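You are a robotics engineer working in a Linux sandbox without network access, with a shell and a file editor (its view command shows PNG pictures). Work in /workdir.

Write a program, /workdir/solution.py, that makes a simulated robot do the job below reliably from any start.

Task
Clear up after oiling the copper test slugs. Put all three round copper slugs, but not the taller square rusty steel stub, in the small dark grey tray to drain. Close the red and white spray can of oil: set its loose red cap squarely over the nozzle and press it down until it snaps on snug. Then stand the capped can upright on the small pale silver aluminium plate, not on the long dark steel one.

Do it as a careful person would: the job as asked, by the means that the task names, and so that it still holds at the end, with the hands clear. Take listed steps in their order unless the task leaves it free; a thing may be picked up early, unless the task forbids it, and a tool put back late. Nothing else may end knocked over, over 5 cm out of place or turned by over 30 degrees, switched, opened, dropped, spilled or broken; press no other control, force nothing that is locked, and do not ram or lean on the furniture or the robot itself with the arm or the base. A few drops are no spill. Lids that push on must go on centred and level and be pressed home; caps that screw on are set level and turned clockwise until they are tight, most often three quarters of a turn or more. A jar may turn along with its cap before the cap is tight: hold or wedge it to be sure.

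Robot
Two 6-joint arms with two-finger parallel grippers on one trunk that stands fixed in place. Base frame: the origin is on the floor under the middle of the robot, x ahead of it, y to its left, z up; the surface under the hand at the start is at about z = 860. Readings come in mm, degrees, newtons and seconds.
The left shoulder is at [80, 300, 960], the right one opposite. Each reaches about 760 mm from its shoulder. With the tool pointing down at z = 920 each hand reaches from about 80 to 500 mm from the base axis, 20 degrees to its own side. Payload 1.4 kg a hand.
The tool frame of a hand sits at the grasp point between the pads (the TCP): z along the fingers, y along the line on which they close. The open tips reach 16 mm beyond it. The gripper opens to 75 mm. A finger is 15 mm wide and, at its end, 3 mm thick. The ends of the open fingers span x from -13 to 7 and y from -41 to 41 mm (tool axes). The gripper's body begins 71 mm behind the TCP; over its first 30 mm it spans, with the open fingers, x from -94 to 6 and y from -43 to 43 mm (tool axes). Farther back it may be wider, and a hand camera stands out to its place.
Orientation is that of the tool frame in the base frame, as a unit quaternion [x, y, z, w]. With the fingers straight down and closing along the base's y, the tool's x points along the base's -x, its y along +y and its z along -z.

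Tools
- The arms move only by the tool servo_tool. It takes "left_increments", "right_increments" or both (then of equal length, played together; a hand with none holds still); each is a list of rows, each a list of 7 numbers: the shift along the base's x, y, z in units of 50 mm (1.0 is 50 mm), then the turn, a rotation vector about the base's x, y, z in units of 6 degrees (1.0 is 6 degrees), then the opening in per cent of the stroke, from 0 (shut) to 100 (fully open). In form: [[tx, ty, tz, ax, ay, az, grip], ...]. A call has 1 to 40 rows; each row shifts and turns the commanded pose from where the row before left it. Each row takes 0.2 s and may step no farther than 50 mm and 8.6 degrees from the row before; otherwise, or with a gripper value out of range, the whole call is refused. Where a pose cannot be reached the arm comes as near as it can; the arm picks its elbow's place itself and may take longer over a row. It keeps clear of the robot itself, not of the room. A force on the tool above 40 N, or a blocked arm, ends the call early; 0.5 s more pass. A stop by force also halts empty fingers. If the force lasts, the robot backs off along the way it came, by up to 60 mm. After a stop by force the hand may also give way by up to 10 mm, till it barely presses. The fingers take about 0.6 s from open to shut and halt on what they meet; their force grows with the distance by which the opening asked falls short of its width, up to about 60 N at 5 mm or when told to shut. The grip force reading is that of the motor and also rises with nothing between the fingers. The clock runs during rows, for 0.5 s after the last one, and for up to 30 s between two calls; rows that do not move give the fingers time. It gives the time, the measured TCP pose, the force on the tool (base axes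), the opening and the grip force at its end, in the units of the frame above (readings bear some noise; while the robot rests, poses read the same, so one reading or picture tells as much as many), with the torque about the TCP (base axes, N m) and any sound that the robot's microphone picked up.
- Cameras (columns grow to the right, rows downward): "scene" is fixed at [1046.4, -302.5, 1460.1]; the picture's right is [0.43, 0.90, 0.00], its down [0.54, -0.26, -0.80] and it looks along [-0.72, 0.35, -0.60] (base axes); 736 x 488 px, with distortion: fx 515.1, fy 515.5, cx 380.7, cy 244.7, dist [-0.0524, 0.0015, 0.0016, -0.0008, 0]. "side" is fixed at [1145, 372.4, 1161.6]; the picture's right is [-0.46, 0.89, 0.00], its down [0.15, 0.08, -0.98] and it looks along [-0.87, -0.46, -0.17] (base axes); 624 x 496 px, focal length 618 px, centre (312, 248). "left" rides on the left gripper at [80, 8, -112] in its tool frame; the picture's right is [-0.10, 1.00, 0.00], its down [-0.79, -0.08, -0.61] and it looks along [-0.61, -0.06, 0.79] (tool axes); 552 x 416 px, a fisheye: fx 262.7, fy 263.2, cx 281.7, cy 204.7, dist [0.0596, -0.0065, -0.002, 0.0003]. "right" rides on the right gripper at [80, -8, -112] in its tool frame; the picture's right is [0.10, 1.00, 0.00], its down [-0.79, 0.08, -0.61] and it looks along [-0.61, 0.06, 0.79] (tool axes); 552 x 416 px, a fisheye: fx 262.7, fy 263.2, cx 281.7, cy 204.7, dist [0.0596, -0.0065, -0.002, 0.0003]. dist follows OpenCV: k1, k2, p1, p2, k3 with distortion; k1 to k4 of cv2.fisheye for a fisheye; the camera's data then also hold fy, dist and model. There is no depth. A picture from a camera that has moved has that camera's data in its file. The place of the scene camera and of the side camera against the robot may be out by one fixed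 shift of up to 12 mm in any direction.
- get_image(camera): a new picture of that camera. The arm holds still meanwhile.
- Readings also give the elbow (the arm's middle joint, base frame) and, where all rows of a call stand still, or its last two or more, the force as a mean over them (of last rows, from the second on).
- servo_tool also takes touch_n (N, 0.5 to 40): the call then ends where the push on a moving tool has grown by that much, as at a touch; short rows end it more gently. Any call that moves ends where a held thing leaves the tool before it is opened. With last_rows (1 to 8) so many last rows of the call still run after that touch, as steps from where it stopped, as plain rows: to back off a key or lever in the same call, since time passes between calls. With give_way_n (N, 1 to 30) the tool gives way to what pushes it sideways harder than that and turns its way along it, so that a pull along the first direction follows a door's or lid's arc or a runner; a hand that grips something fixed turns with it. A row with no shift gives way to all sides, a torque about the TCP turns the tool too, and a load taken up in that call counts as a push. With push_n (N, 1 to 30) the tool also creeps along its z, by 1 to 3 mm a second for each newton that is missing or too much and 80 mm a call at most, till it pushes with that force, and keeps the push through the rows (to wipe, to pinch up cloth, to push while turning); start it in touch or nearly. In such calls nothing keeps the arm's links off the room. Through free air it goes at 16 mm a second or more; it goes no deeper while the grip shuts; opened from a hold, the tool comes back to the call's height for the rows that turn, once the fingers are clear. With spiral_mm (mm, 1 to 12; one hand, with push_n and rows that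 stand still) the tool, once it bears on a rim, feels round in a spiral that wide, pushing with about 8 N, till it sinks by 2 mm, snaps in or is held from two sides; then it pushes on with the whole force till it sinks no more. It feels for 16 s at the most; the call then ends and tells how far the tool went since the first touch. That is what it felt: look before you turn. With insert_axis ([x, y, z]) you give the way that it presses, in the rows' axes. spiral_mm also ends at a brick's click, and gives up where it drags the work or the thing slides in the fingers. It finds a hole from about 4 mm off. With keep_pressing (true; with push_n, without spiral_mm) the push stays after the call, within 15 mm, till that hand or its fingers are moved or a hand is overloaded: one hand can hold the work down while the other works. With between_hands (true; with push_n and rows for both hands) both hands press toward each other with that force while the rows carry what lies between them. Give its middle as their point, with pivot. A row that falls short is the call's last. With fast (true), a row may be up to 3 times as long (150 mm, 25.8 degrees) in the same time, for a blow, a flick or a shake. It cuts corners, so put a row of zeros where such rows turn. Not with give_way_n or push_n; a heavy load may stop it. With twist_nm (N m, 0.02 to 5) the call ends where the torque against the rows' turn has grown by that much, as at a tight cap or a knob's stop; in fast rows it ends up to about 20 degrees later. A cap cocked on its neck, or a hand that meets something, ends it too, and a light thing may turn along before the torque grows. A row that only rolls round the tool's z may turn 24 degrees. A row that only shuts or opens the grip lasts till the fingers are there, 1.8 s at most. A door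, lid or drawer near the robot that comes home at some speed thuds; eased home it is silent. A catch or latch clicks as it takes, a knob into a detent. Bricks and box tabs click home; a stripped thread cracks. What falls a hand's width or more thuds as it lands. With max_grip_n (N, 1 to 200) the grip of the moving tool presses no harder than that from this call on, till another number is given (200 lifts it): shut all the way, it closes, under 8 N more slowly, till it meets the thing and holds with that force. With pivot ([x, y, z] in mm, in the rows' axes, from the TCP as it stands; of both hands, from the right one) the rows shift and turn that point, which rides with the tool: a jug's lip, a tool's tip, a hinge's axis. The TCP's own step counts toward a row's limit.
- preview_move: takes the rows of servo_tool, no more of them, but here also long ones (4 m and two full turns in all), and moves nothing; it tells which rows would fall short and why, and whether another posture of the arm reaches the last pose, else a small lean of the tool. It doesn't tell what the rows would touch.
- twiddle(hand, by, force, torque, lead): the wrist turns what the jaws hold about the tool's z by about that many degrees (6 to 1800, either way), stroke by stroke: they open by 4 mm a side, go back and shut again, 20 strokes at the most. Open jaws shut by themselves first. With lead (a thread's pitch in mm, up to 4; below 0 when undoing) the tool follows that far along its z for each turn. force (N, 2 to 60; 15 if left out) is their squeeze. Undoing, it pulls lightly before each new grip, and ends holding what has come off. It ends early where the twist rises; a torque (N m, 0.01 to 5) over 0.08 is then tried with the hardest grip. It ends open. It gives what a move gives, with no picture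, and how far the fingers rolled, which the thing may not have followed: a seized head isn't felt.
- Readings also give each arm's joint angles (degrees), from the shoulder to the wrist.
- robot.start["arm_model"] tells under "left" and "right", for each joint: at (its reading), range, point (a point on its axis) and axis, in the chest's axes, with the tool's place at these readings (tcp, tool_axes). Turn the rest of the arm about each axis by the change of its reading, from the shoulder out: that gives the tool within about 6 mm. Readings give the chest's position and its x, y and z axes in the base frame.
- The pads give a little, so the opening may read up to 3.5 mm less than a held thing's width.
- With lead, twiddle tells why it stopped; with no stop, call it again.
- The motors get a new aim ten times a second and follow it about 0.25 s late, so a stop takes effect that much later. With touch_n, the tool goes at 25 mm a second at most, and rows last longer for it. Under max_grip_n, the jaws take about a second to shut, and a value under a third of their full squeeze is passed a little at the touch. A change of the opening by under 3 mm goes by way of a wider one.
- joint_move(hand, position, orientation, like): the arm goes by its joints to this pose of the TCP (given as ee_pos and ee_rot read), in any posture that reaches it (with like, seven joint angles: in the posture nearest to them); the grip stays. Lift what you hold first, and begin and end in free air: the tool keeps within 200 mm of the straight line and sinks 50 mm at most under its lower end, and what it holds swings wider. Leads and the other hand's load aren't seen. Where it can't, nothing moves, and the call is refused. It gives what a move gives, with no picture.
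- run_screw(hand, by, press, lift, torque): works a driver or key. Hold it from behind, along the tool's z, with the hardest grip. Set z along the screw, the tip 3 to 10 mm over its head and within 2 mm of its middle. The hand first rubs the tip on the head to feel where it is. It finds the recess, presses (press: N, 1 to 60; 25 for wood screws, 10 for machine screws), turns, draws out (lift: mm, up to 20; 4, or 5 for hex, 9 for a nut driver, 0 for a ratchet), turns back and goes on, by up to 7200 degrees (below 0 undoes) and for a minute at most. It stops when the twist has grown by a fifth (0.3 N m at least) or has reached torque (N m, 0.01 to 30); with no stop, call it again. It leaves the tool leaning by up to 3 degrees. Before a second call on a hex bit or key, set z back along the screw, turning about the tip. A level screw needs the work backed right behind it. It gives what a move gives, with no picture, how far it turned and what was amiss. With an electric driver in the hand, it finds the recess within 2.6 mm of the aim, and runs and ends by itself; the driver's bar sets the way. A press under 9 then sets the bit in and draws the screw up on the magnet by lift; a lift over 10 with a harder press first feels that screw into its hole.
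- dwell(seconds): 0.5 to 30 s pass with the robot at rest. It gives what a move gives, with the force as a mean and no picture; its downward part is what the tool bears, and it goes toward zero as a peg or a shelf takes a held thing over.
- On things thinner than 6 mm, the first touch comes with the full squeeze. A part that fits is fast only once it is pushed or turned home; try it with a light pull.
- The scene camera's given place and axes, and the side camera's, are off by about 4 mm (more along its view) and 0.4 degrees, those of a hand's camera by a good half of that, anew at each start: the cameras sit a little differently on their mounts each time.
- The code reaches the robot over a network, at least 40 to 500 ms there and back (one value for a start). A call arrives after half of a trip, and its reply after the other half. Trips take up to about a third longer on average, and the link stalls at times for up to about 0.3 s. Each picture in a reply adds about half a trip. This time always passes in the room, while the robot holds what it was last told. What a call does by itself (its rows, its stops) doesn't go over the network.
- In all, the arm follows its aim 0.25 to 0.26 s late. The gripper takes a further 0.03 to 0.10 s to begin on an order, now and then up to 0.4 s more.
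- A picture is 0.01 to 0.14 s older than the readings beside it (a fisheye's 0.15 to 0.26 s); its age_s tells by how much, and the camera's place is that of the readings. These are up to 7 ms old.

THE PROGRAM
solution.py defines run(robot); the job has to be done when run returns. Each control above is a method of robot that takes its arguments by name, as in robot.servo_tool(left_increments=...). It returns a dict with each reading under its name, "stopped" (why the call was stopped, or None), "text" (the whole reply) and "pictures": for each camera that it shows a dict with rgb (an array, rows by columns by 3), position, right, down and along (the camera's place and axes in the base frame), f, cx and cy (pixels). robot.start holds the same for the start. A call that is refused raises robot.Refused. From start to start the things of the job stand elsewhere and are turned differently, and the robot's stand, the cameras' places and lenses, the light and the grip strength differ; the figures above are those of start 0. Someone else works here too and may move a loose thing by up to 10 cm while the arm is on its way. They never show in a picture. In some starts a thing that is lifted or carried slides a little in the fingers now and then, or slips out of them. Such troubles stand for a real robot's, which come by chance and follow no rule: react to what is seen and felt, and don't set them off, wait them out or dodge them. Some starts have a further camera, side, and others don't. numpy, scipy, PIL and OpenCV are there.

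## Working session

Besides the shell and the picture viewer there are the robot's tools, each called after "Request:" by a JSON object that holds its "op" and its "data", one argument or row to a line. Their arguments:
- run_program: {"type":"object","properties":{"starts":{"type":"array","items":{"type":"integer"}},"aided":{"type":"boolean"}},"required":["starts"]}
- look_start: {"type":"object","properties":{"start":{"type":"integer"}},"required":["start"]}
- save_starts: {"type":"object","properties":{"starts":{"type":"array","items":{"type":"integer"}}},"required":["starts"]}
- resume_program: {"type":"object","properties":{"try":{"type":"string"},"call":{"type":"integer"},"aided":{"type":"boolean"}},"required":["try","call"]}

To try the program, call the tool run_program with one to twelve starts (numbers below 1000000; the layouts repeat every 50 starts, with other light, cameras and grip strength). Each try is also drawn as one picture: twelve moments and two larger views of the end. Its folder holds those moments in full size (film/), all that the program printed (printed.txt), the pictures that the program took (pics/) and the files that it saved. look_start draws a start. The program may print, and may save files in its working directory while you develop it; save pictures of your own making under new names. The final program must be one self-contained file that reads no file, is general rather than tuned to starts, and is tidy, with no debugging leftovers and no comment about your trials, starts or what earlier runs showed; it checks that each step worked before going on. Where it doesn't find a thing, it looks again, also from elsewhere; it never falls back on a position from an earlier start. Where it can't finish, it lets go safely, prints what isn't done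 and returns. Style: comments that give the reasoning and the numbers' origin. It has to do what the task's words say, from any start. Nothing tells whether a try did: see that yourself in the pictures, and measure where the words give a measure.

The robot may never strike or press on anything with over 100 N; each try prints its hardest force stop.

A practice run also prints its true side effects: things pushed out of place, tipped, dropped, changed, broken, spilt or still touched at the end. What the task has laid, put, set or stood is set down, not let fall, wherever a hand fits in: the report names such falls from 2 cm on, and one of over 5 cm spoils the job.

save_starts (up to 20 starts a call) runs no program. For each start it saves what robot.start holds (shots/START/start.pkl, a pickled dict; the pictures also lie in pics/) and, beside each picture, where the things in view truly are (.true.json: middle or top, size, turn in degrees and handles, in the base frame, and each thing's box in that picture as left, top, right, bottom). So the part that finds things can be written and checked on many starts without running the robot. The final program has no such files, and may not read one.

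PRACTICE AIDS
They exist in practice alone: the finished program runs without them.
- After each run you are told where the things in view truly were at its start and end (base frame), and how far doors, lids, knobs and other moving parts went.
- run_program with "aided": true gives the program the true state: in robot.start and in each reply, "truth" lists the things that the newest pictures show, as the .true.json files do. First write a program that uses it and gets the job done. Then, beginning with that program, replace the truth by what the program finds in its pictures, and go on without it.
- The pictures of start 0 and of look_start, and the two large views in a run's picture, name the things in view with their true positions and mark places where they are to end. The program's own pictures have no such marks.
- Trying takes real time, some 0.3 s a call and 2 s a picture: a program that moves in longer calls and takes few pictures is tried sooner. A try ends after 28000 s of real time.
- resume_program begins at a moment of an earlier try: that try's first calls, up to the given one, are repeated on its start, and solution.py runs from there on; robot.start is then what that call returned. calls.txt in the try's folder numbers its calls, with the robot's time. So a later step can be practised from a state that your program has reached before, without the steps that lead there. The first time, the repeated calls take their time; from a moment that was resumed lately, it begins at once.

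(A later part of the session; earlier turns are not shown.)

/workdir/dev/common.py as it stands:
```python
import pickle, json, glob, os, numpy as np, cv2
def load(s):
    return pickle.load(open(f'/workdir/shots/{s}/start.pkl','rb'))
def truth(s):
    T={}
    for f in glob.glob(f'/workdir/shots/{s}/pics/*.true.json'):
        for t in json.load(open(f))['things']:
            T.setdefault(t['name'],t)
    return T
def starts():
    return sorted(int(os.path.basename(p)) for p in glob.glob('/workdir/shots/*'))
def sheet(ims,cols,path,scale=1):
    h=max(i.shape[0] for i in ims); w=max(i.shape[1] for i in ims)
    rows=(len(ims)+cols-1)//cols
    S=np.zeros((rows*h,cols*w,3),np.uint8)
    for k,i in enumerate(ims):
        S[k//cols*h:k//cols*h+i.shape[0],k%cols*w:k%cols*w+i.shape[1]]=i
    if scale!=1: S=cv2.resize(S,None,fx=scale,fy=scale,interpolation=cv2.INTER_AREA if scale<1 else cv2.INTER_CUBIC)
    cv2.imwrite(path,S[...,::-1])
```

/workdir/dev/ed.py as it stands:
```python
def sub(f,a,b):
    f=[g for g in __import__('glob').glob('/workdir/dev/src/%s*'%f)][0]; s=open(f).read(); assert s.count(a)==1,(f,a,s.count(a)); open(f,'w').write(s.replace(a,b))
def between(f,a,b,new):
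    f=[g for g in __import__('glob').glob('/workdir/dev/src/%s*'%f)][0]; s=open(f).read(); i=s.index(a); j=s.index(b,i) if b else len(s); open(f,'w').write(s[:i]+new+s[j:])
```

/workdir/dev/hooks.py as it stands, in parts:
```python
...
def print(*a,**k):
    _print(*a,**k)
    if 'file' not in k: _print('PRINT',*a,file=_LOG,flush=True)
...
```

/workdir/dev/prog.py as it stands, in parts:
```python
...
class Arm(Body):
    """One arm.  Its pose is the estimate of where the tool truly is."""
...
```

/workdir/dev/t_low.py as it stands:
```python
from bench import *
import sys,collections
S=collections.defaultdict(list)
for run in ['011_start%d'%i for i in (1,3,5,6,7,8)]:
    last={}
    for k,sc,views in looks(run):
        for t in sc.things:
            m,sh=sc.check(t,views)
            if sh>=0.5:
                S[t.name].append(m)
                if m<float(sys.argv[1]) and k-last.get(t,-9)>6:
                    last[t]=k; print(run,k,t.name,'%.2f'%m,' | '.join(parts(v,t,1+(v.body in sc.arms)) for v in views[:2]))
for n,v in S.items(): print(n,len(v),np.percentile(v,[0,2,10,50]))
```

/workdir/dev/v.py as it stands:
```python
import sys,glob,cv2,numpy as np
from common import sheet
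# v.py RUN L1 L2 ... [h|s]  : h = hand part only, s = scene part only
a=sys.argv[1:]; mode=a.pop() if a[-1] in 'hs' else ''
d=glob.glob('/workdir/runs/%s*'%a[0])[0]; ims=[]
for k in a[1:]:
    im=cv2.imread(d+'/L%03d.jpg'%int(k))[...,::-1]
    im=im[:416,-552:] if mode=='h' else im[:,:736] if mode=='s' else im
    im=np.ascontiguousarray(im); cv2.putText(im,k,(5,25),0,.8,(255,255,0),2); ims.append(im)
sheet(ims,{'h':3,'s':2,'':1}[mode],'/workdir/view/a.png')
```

```bash
cd /workdir/dev
python s.py 012 1100
```

```text
012_start1 L2<sec r50 s13>; L7 sec*:0.57[1,0,2]>>11; L8<fir l50 s15>; L14<tal r60 s24>; L20<cap~ l30 s9>; L26<cap r38 s20>; !! c180 snap None push -10.0 opening 63.9; L35<can r70 s29>; L42 ALL DONE. | grasp dz 2.7 3. 3.5 4.5 5.9 -0.8
012_start16 L2<tal l52 s0>; L3 tal:0.81>>87; L3 PLANNING ANEW: THE TALL SLUG HAS BEEN MOVED.; L3<sec l50 s-1>; L10<fir l45 s-1>; L15 SETBACK: THE FIRST SMALL SLUG CAN'T BE PUT IN ITS PLACE WITH THIS HOLD.; L20<fir l50 s-0>; L26<tal l60 s18>; L32<cap~ l30 s6>; L38<cap r50 s18>; !! c235 snap stopped in row 2 (right hand): the arm was blocked; the commanded pose is now the measured one push -12.0 opening 63.; L47<can r70 s29>; L55 ALL DONE. | grasp dz 2.5 4.5 8.3 1.4 7.6 2.4 5.6 -2.8
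012_start30 L2<fir r50 s5>; L8<tal r60 s1>; L14 tal*:0.75[4,1,0]>>9; L15<sec r50 s11>; L22<cap~ l30 s11>; L28<cap r38 s20>; !! c189 snap None push -10.0 opening 63.7; L38<can r70 s29>; L41 can?:0.20; L41 SETBACK: THE CAN IS NOT TO BE SEEN WHERE IT WAS.; L43<can r70 s29>; L46 can?:0.18; L46 SETBACK: THE CAN IS NOT TO BE SEEN WHERE IT WAS.; L48<can r70 s29>; L51 can?:0.16; L51 SETBACK: THE CAN IS NOT TO BE SEEN WHERE IT WAS.; L53<can r70 s29>; L56 can?:0.19; L56 SETBACK: THE CAN IS NOT TO BE SEEN WHERE IT WAS.; L58<can r70 s29>; L61 can?:0.19; L61 SETBACK: THE CAN IS NOT TO BE SEEN WHERE IT WAS.; L63<can r70 s29>; L66 can?:0.18[-2,1,0]; L66 SETBACK: THE CAN IS NOT TO BE SEEN WHERE IT WAS.; L68<can r70 s29>; L71 can?:0.14[-2,1,0]; L71 SETBACK: THE CAN IS NOT TO BE SEEN WHERE IT WAS.; L73<can r70 s29>; L76 can?:0.21[-2,1,0]; L76 SETBACK: THE CAN IS NOT TO BE SEEN WHERE IT WAS.; L78<can r70 s29>; L81 can?:0.18[-2,1,0]; L81 SETBACK: THE CAN IS NOT TO BE SEEN WHERE IT WAS.; L83<can r70 s29>; L86 can?:0.20[-2,1,0]; L86 SETBACK: THE CAN IS NOT TO BE SEEN WHERE IT WAS.; L86 NOT DONE: THE CAN NOT ON THE AL | grasp dz 1.3 0.3 2.1 2.4 10.5
012_start39 L2<sec r38 s33>; L3 sec:0.70>>67; L3 PLANNING ANEW: THE SECOND SMALL SLUG HAS BEEN MOVED.; L3<sec r45 s28>; !! c34 None stopped in row 7 (right hand): the held thing left the tool; the commanded pose is now the measured one push 1.9 openi; L7 SETBACK: STOPPED IN ROW 7 (RIGHT HAND): THE HELD THING LEFT THE TOOL; THE COMMANDED POSE I; L7 THE SECOND SMALL SLUG HAS SLIPPED OUT OF THE RIGHT HAND.; L8 sec:0.67>>111; L9<tal r52 s24>; L16 tal*:0.62[5,4,15]>>18; L17<sec r20 s24>; L20 SETBACK: THE SECOND SMALL SLUG IS NO LONGER IN THE HAND.; !! c106 None stopped in row 1 (right hand): the held thing left the tool; the commanded pose is now the measured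 one push 1.9 open; L20 SETBACK: STOPPED IN ROW 1 (RIGHT HAND): THE HELD THING LEFT THE TOOL; THE COMMANDED POSE I; L20 THE SECOND SMALL SLUG HAS SLIPPED OUT OF THE RIGHT HAND.; L22<sec r30 s22>; L28<fir l50 s10>; !! c162 None stopped in row 2 (left hand): the force on the tool passed its limit at 40 N (the readings are from after the stop); ; L31 SETBACK: STOPPED IN ROW 2 (LEFT HAND): THE FORCE ON THE TOOL PASSED ITS LIMIT AT 40 N (THE; L33<fir  | grasp dz 0. -0.4 7.4 8.7 8.7 6.8 1.8 5.3 -6.1
012_start4 L2<can~ r70 s-7>; L7 can*:0.06[12,2,56]; L8 can*:0.07[5,-5,57]>>10; L9 can:0.47>>35; L9 PLANNING ANEW: THE CAN HAS BEEN MOVED.; L9<tal r60 s9>; L15<sec r45 s1>; L19 SETBACK: THE SECOND SMALL SLUG CAN'T BE PUT IN ITS PLACE WITH THIS HOLD.; L24<sec r45 s-7>; L29 SETBACK: THE SECOND SMALL SLUG CAN'T BE PUT IN ITS PLACE WITH THIS HOLD.; L34<sec r50 s-7>; L41 sec:0.62[7,2,-1]>>10; L41<fir~ l45 s-3>; L47<fir r55 s7>; L53<cap~ l30 s10>; L59<cap r38 s20>; !! c333 snap None push -8.0 opening 64.0; L68<can r70 s29>; L75 ALL DONE. | grasp dz -1.8 7.3 2.4 -6.4 6.6 13.2 3.1 0.7 3.4 5.9 7.9 -0.6
012_start5 L2<fir l45 s31>; L8<sec l45 s24>; L15<tal l52 s20>; L22<cap r45 s18>; !! c153 snap None push -12.0 opening 64.9; L31<can r70 s29>; L38 ALL DONE. | grasp dz 3.2 1.6 1.6 4.3 -2.2
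```

```bash
cd /workdir/dev; sed -n 3,19p ../runs/012_start4/log.txt | cut -c1-175; python v.py 012_start4 6 7 8; cp ../view/a.png ../view/b.png; python v.py 012_start30 40 41 46 h
```

```text
next_move can right score -7 lean 70 head 20 relay {'near': array([ 554.2, -275. ,  860. ])} 27.7s
set_opening right 75 -> 75.1 force 0 0.0s
  L3 c15 t49 can:0.74 cap:0.86 tal:0.70 fir:0.77 sec:0.74 tra:0.58 stu:0.52 pla:0.74[1,-2,0] 0.9s
      at [ 493.7 -144.   975.9] lag [-0.7 -0.5 -2.1 -0.5  0.6  0.1] err [-6.3  2.3 -3.5  0.1  1.1  0.3] 
  L4 c19 t52 can:0.71 cap:0.85 tal:0.70 fir:0.76 sec:0.71 tra:0.60 stu:0.52 pla:0.73[1,-3,0] 0.4s
      at [ 492.1 -138.8  973.9] lag [ 0.5  0.7 -0.9 -0.4  0.2  0.1] err [-6.2  2.4 -3.8  0.   1.1  0.3] 
  L5 c23 t56 can:0.47 cap:0.85 tal:0.70 fir:0.75 sec:0.62 tra:0.59 stu:0.38 pla:0.74[1,-3,0] 1.0s
      at [ 560.3 -114.1  961.3] lag [ 0.4  0.5  2.1 -0.1 -0.4 -0. ] err [-3.4  2.9 -4.6  0.1  0.9  0.6] 
  L6 c28 t61 can:0.46 cap:0.85 tal:0.70 fir:0.75 sec:0.62 tra:0.59 stu:0.40 pla:0.71[1,-3,0] 0.8s
      at [ 557.9 -113.7  957.6] lag [ 0.8  0.6 -1.8 -0.3 -0.   0.1] err [-3.4  3.3 -5.2  0.   1.   0.6] 
set_opening right 0 -> 64.8 force 60 0.0s
  L7 c33 t67 can*:0.06[12,2,56] cap:0.86 tal:0.64 fir:0.78 sec:0.43 tra:0.60 stu:0.44 pla:0.73[0,-3,0] 1.2s
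      at [ 561.5 -111.5 1014.6] lag [ 5.7  2.2 29.4  1.3 -3.9 -0.1] err [-4.4  4.  -4.6 -0.1  0.7  0.6] held [17.1 -1.9  4.5] tilt 5.6
  L8 c36 t71 can*:0.07[5,-5,57]>>10 cap:0.83 tal:0.79 fir:0.76 sec:0.80 tra:0.48 stu:0.45 pla:0.64 3.3s
      at [ 560.5 -266.7 1016.2] lag [10.5  6.4 29.9  0.6 -4.8  1. ] err [-9.5  4.7 -2.3  0.9  0.9  0.3] held [18.  -2.1  1.7] tilt 5.6
set_opening right 75 -> 74.8 force 0 0.0s
  L9 c48 t89 can:0.47>>35 cap:0.83 tal:0.75 fir:0.75 sec:0.79 tra:0.54 stu:0.42 pla:0.54 0.9s
```

View /workdir/view/b.png

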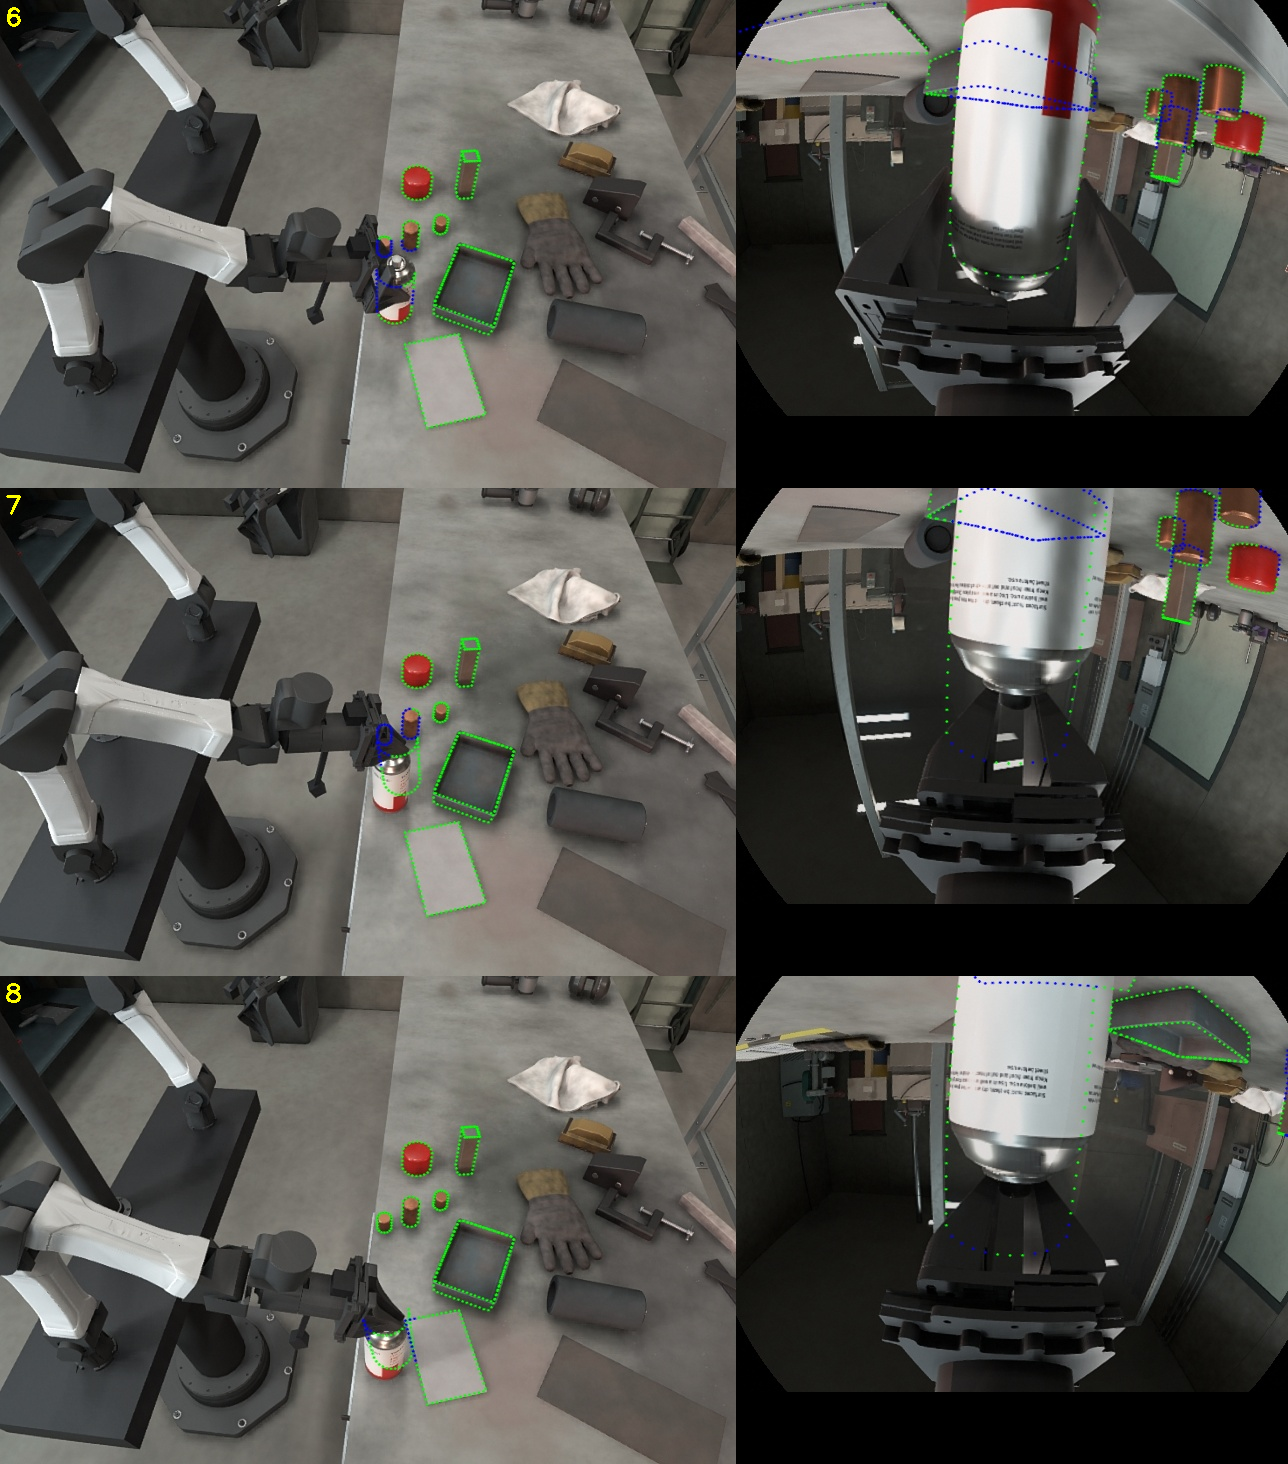

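View /workdir/view/a.png

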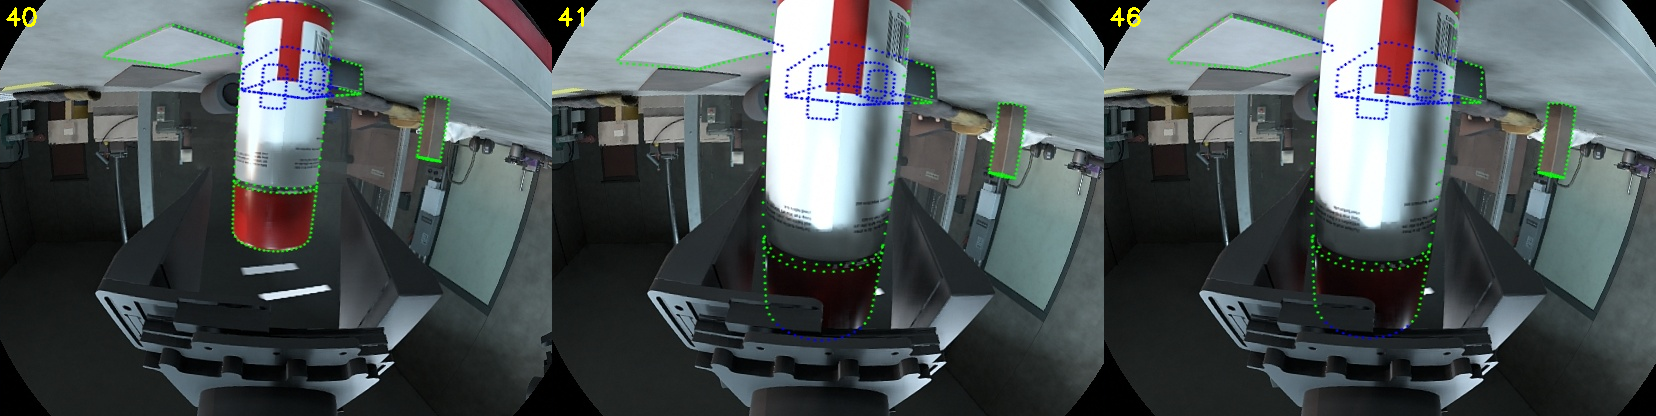

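```bash
cd /workdir/dev; export OMP_NUM_THREADS=1; cat > c.py <<'E'
"""c.py RUN a b : the servo calls a..b"""
import sys,pickle,glob,numpy as np
np.set_printoptions(precision=1,suppress=True,linewidth=200)
st,C=pickle.load(open(glob.glob('/workdir/runs/%s*'%sys.argv[1])[0]+'/calls.pkl','rb'))
for i in range(int(sys.argv[2])-1,int(sys.argv[3])):
    k,a,g=C[i]
    if k=='servo':
        n=list(a)[0].split('_')[0]; r=np.array(a[n+'_increments'])
        print(i+1,n[0],len(r),'d',r[:,:3].sum(0)*50,'g%.0f'%r[-1,6],'at',g[n+'_ee_pos'],'F',g[n+'_force'],'op',g[n+'_opening'],g[n+'_finger_force'],g.get('heard') or '',(g['stopped'] or '')[:60])
    elif a!='scene' and len(sys.argv)>4: print('    ',[(t['name'],t['centre'],t.get('tilt')) for t in g.get('truth',[]) if sys.argv[4] in t['name']])
E
python c.py 012_start4 29 46 can; echo; python c.py 012_start39 26 40 short;  python c.py 012_start39 100 112 short; python c.py 012_start39 152 166 medium; grep -A1 -E "^  L(14|15|16|29|30|31) " ../runs/012_start39/log.txt | grep " at " | cut -c1-150
```

```text
29 r 5 d [0. 0. 0.] g0 at [561.1, -116.9, 962.8] F [2.4, 0.8, 0.7] op 64.8 59.8  
30 r 2 d [ 8.3  3.  25.8] g0 at [561.5, -116.9, 964.0] F [2.9, 0.4, -2.7] op 64.8 60.3  
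31 r 4 d [-0.6 -0.2 32.5] g0 at [565.9, -115.5, 1019.2] F [-0.6, 0.8, -0.1] op 13.5 59.5  
     [('penetrating oil can', [555.0, -122.0, 941.0], 0)]
34 r 9 d [   1.5 -163.4   -5. ] g0 at [570.0, -271.4, 1018.5] F [5.3, 1.5, 0.6] op 13.5 59.8  
     [('penetrating oil can', [557.0, -270.0, 941.0], 1)]
37 r 2 d [ 9.5  0.4 -6. ] g0 at [574.7, -272.8, 1017.8] F [-5.3, -0.3, -0.7] op 13.5 59.9  
38 r 3 d [  0.3   0.  -16.4] g0 at [580.7, -272.7, 1017.3] F [-1.4, 1.7, 3.6] op 13.5 60.5  
39 r 2 d [-8.  -3.9  0. ] g0 at [578.1, -273.8, 1017.8] F [4.9, 1.0, 2.8] op 13.4 60.4  
40 r 2 d [ 0.  -3.1 -0. ] g0 at [577.7, -274.5, 1018.0] F [4.2, 1.1, 3.1] op 13.4 60.1  
41 r 2 d [-0. -1.  0.] g0 at [577.9, -275.2, 1018.1] F [4.4, 2.1, 2.8] op 13.4 59.8  
42 r 4 d [  0.3   0.  -12.2] g0 at [578.0, -275.2, 1017.7] F [-0.1, 1.6, 4.6] op 13.4 60.0  
43 r 6 d [-20.1  -0.9 -47.9] g0 at [577.4, -275.5, 1015.5] F [-0.5, 1.4, 8.5] op 13.4 60.1  
44 r 3 d [10.8  0.5 23.5] g0 at [577.5, -275.6, 1016.8] F [-1.3, 2.8, 7.4] op 13.4 59.8  
45 r 5 d [0. 0. 0.] g100 at [574.0, -283.4, 1000.5] F [-1.1, 0.0, 5.5] op 74.8 0.1  
46 r 8 d [-69.9  -3.5  23. ] g100 at [495.3, -287.3, 988.8] F [3.2, 1.3, 0.6] op 74.8 0.1  

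26 r 2 d [-4.1  0.5  0. ] g57 at [465.1, -107.7, 878.4] F [6.1, 1.2, 0.7] op 43.0 0.0  
     [('short copper slug', [461.0, -108.0, 875.0], 0)]
29 r 5 d [0. 0. 0.] g0 at [464.7, -107.8, 877.9] F [1.2, 0.0, 0.0] op 27.8 59.0  
30 r 2 d [6.1 3.5 9.2] g0 at [464.9, -107.2, 878.3] F [-0.9, -0.2, -1.3] op 27.8 59.4  
31 r 4 d [-0.3 -0.1 33.1] g0 at [462.3, -108.3, 902.9] F [-0.9, 0.7, -3.8] op 27.8 59.1  
     [('short copper slug', [459.0, -109.0, 899.0], 1)]
34 r 9 d [127.8  31.9  35.9] g0 at [563.5, -82.1, 951.9] F [3.9, 1.2, 0.5] op 0.0 44.6  stopped in row 7 (right hand): the held thing left the tool;
35 r 5 d [0. 0. 0.] g0 at [563.4, -82.3, 951.8] F [2.2, 0.3, -0.7] op 0.0 45.4  
36 r 5 d [-12.7  -7.9  38. ] g0 at [549.8, -89.0, 982.8] F [0.0, 1.0, -1.6] op 0.0 45.1  
37 r 13 d [-233.  -179.4  132.6] g0 at [320.2, -266.5, 1122.7] F [1.7, 1.0, -0.9] op 0.0 45.0  
     [('short copper slug', [446.0, -88.0, 875.0], 0)]
     [('short copper slug', [446.0, -88.0, 875.0], 0)]
100 r 2 d [-0.2 -1.6 -0. ] g57 at [450.4, -90.0, 888.4] F [0.5, 0.6, 1.5] op 43.0 0.1  
     [('short copper slug', [446.0, -88.0, 875.0], 0)]
103 r 5 d [0. 0. 0.] g0 at [451.4, -90.2, 887.4] F [-1.4, -0.3, 0.7] op 28.0 58.7  
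104 r 2 d [3.4 1.9 6.1] g0 at [451.7, -90.4, 887.4] F [-7.0, -3.2, -2.6] op 28.0 59.1  
105 r 4 d [-0.3 -0.2 33. ] g0 at [452.1, -90.1, 913.7] F [-0.1, 0.4, -2.3] op 0.1 29.9  
106 r 5 d [0. 0. 0.] g0 at [452.0, -90.0, 913.4] F [0.2, 0.2, -0.8] op 0.1 30.1  stopped in row 1 (right hand): the held thing left the tool;
107 r 5 d [0. 0. 0.] g0 at [452.0, -90.0, 913.5] F [0.3, 0.0, -0.2] op 0.1 29.7  
108 r 5 d [-13.2  -7.1  38. ] g0 at [438.3, -96.9, 944.2] F [-0.2, 0.1, -2.3] op 0.1 30.0  
109 r 11 d [-123.  -175.1  174.9] g0 at [317.5, -271.2, 1121.6] F [0.2, 1.3, -2.2] op 0.1 30.4  
     [('short copper slug', [442.0, -89.0, 875.0], 0)]
     [('short copper slug', [442.0, -89.0, 875.0], 0)]
152 l 2 d [ -7.8 -23.4  23.9] g57 at [508.0, -203.4, 958.0] F [-9.6, 11.5, -5.1] op 42.9 0.0  
153 l 2 d [-0.3 -0.6 -0. ] g57 at [509.0, -204.8, 962.7] F [-6.9, 8.0, -2.5] op 42.9 0.0  
154 l 2 d [-2.4 -2.3 -0. ] g57 at [506.5, -207.3, 963.0] F [-2.9, 2.4, -1.2] op 42.9 0.1  
     [('medium copper slug', [526.0, -203.0, 877.0], 0)]
157 l 2 d [ 1.  -5.6  5.7] g57 at [507.6, -213.3, 974.9] F [-10.0, 11.2, -2.6] op 42.9 0.0  
     [('medium copper slug', [526.0, -203.0, 877.0], 0)]
160 l 2 d [ 3.3 -2.9 -2.6] g57 at [510.5, -217.4, 978.7] F [-13.6, 15.1, -3.8] op 42.9 0.0  
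161 l 2 d [-0.2  1.   0. ] g57 at [500.6, -206.2, 916.7] F [-17.3, 18.7, -9.7] op 42.9 0.0  
162 l 2 d [ 7.7 -6.7  0. ] g57 at [500.4, -206.3, 915.4] F [3.4, -3.1, 0.9] op 42.9 0.0  stopped in row 2 (left hand): the force on the tool passed i
163 l 21 d [-187.1  458.8  245.1] g57 at [318.7, 252.0, 1170.2] F [3.3, 0.3, 4.8] op 42.9 0.1  
     [('medium copper slug', [526.0, -203.0, 877.0], 0)]
     [('medium copper slug', [526.0, -203.0, 877.0], 0)]
      at [440.  -52.5 913. ] lag [-0.2  1.1  7.4  0.4 -0.7  0.4] err [-3.  -6.5  3.2 -0.3 -5.2  0.5] 
      at [439.7 -50.2 933.4] lag [-0.5  2.2  2.8  0.   0.9  0.4] err [-2.9 -5.3  3.3 -0.7 -4.7  0.5] held [20.6  0.5 12.6] tilt 1.2
      at [ 624.2  -93.  1002.7] lag [-5.2  2.1 14.8  0.  -0.6  0.9] err [-4.8  1.8 21.1 -5.2 -2.1  1.3] held [21.3  0.3 12.3] tilt 2.2
      at [ 522.5 -167.1  903.3] lag [-2.4  4.3 -5.9  0.7  0.9  0.3] err [ 10.3  12.7 -29.    6.9   4.4   2.7] 
      at [ 516.6 -191.7  927.3] lag [ 0.6  0.5  9.   0.2 -0.3  0.2] err [ 10.1  15.6 -35.7   7.3   4.6   1.9] 
      at [ 515.8 -195.8  940.2] lag [ 1.  -0.4 15.  -0.6 -0.6  0. ] err [  8.2  17.5 -34.7   6.9   4.3   1.7] 
```

```bash
cd /workdir; ls; ls dev; ls -d runs/* 2>/dev/null | tail -30; wc -l dev/src/*
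```

```text
dev
pics
runs
shots
solution.py
start0
view
bench.py
build.sh
c.py
cols.py
common.py
ed.py
errs.pkl
finger.py
fit0.py
fixedcams.pkl
geo.py
hooks.py
kin.py
mk.sh
mount.py
probe1.py
probe2.py
probe3.py
probelib.py
prof.py
prog.py
replay.py
s.py
shapes.py
src
src_v1
t1.py
t_detect.py
t_dump.py
t_edge.py
t_err.py
t_err2.py
t_fake.py
t_low.py
t_map.py
t_park.py
t_park2.py
t_plan.py
t_r5.py
t_rp.py
t_tray.py
t_tray2.py
t_wb.py
v.py
runs/003_start0
runs/004_start0
runs/005_start0
runs/008_start0
runs/008_start2
runs/009_start0
runs/010_start0
runs/010_start2
runs/011_start1
runs/011_start3
runs/011_start5
runs/011_start6
runs/011_start7
runs/011_start8
runs/012_start1
runs/012_start16
runs/012_start30
runs/012_start39
runs/012_start4
runs/012_start5
  238 dev/src/1_geometry.py
  225 dev/src/2_arm.py
  234 dev/src/3_view.py
  304 dev/src/4_scene.py
  293 dev/src/5_planner.py
  267 dev/src/6_job.py
 1561 total
```

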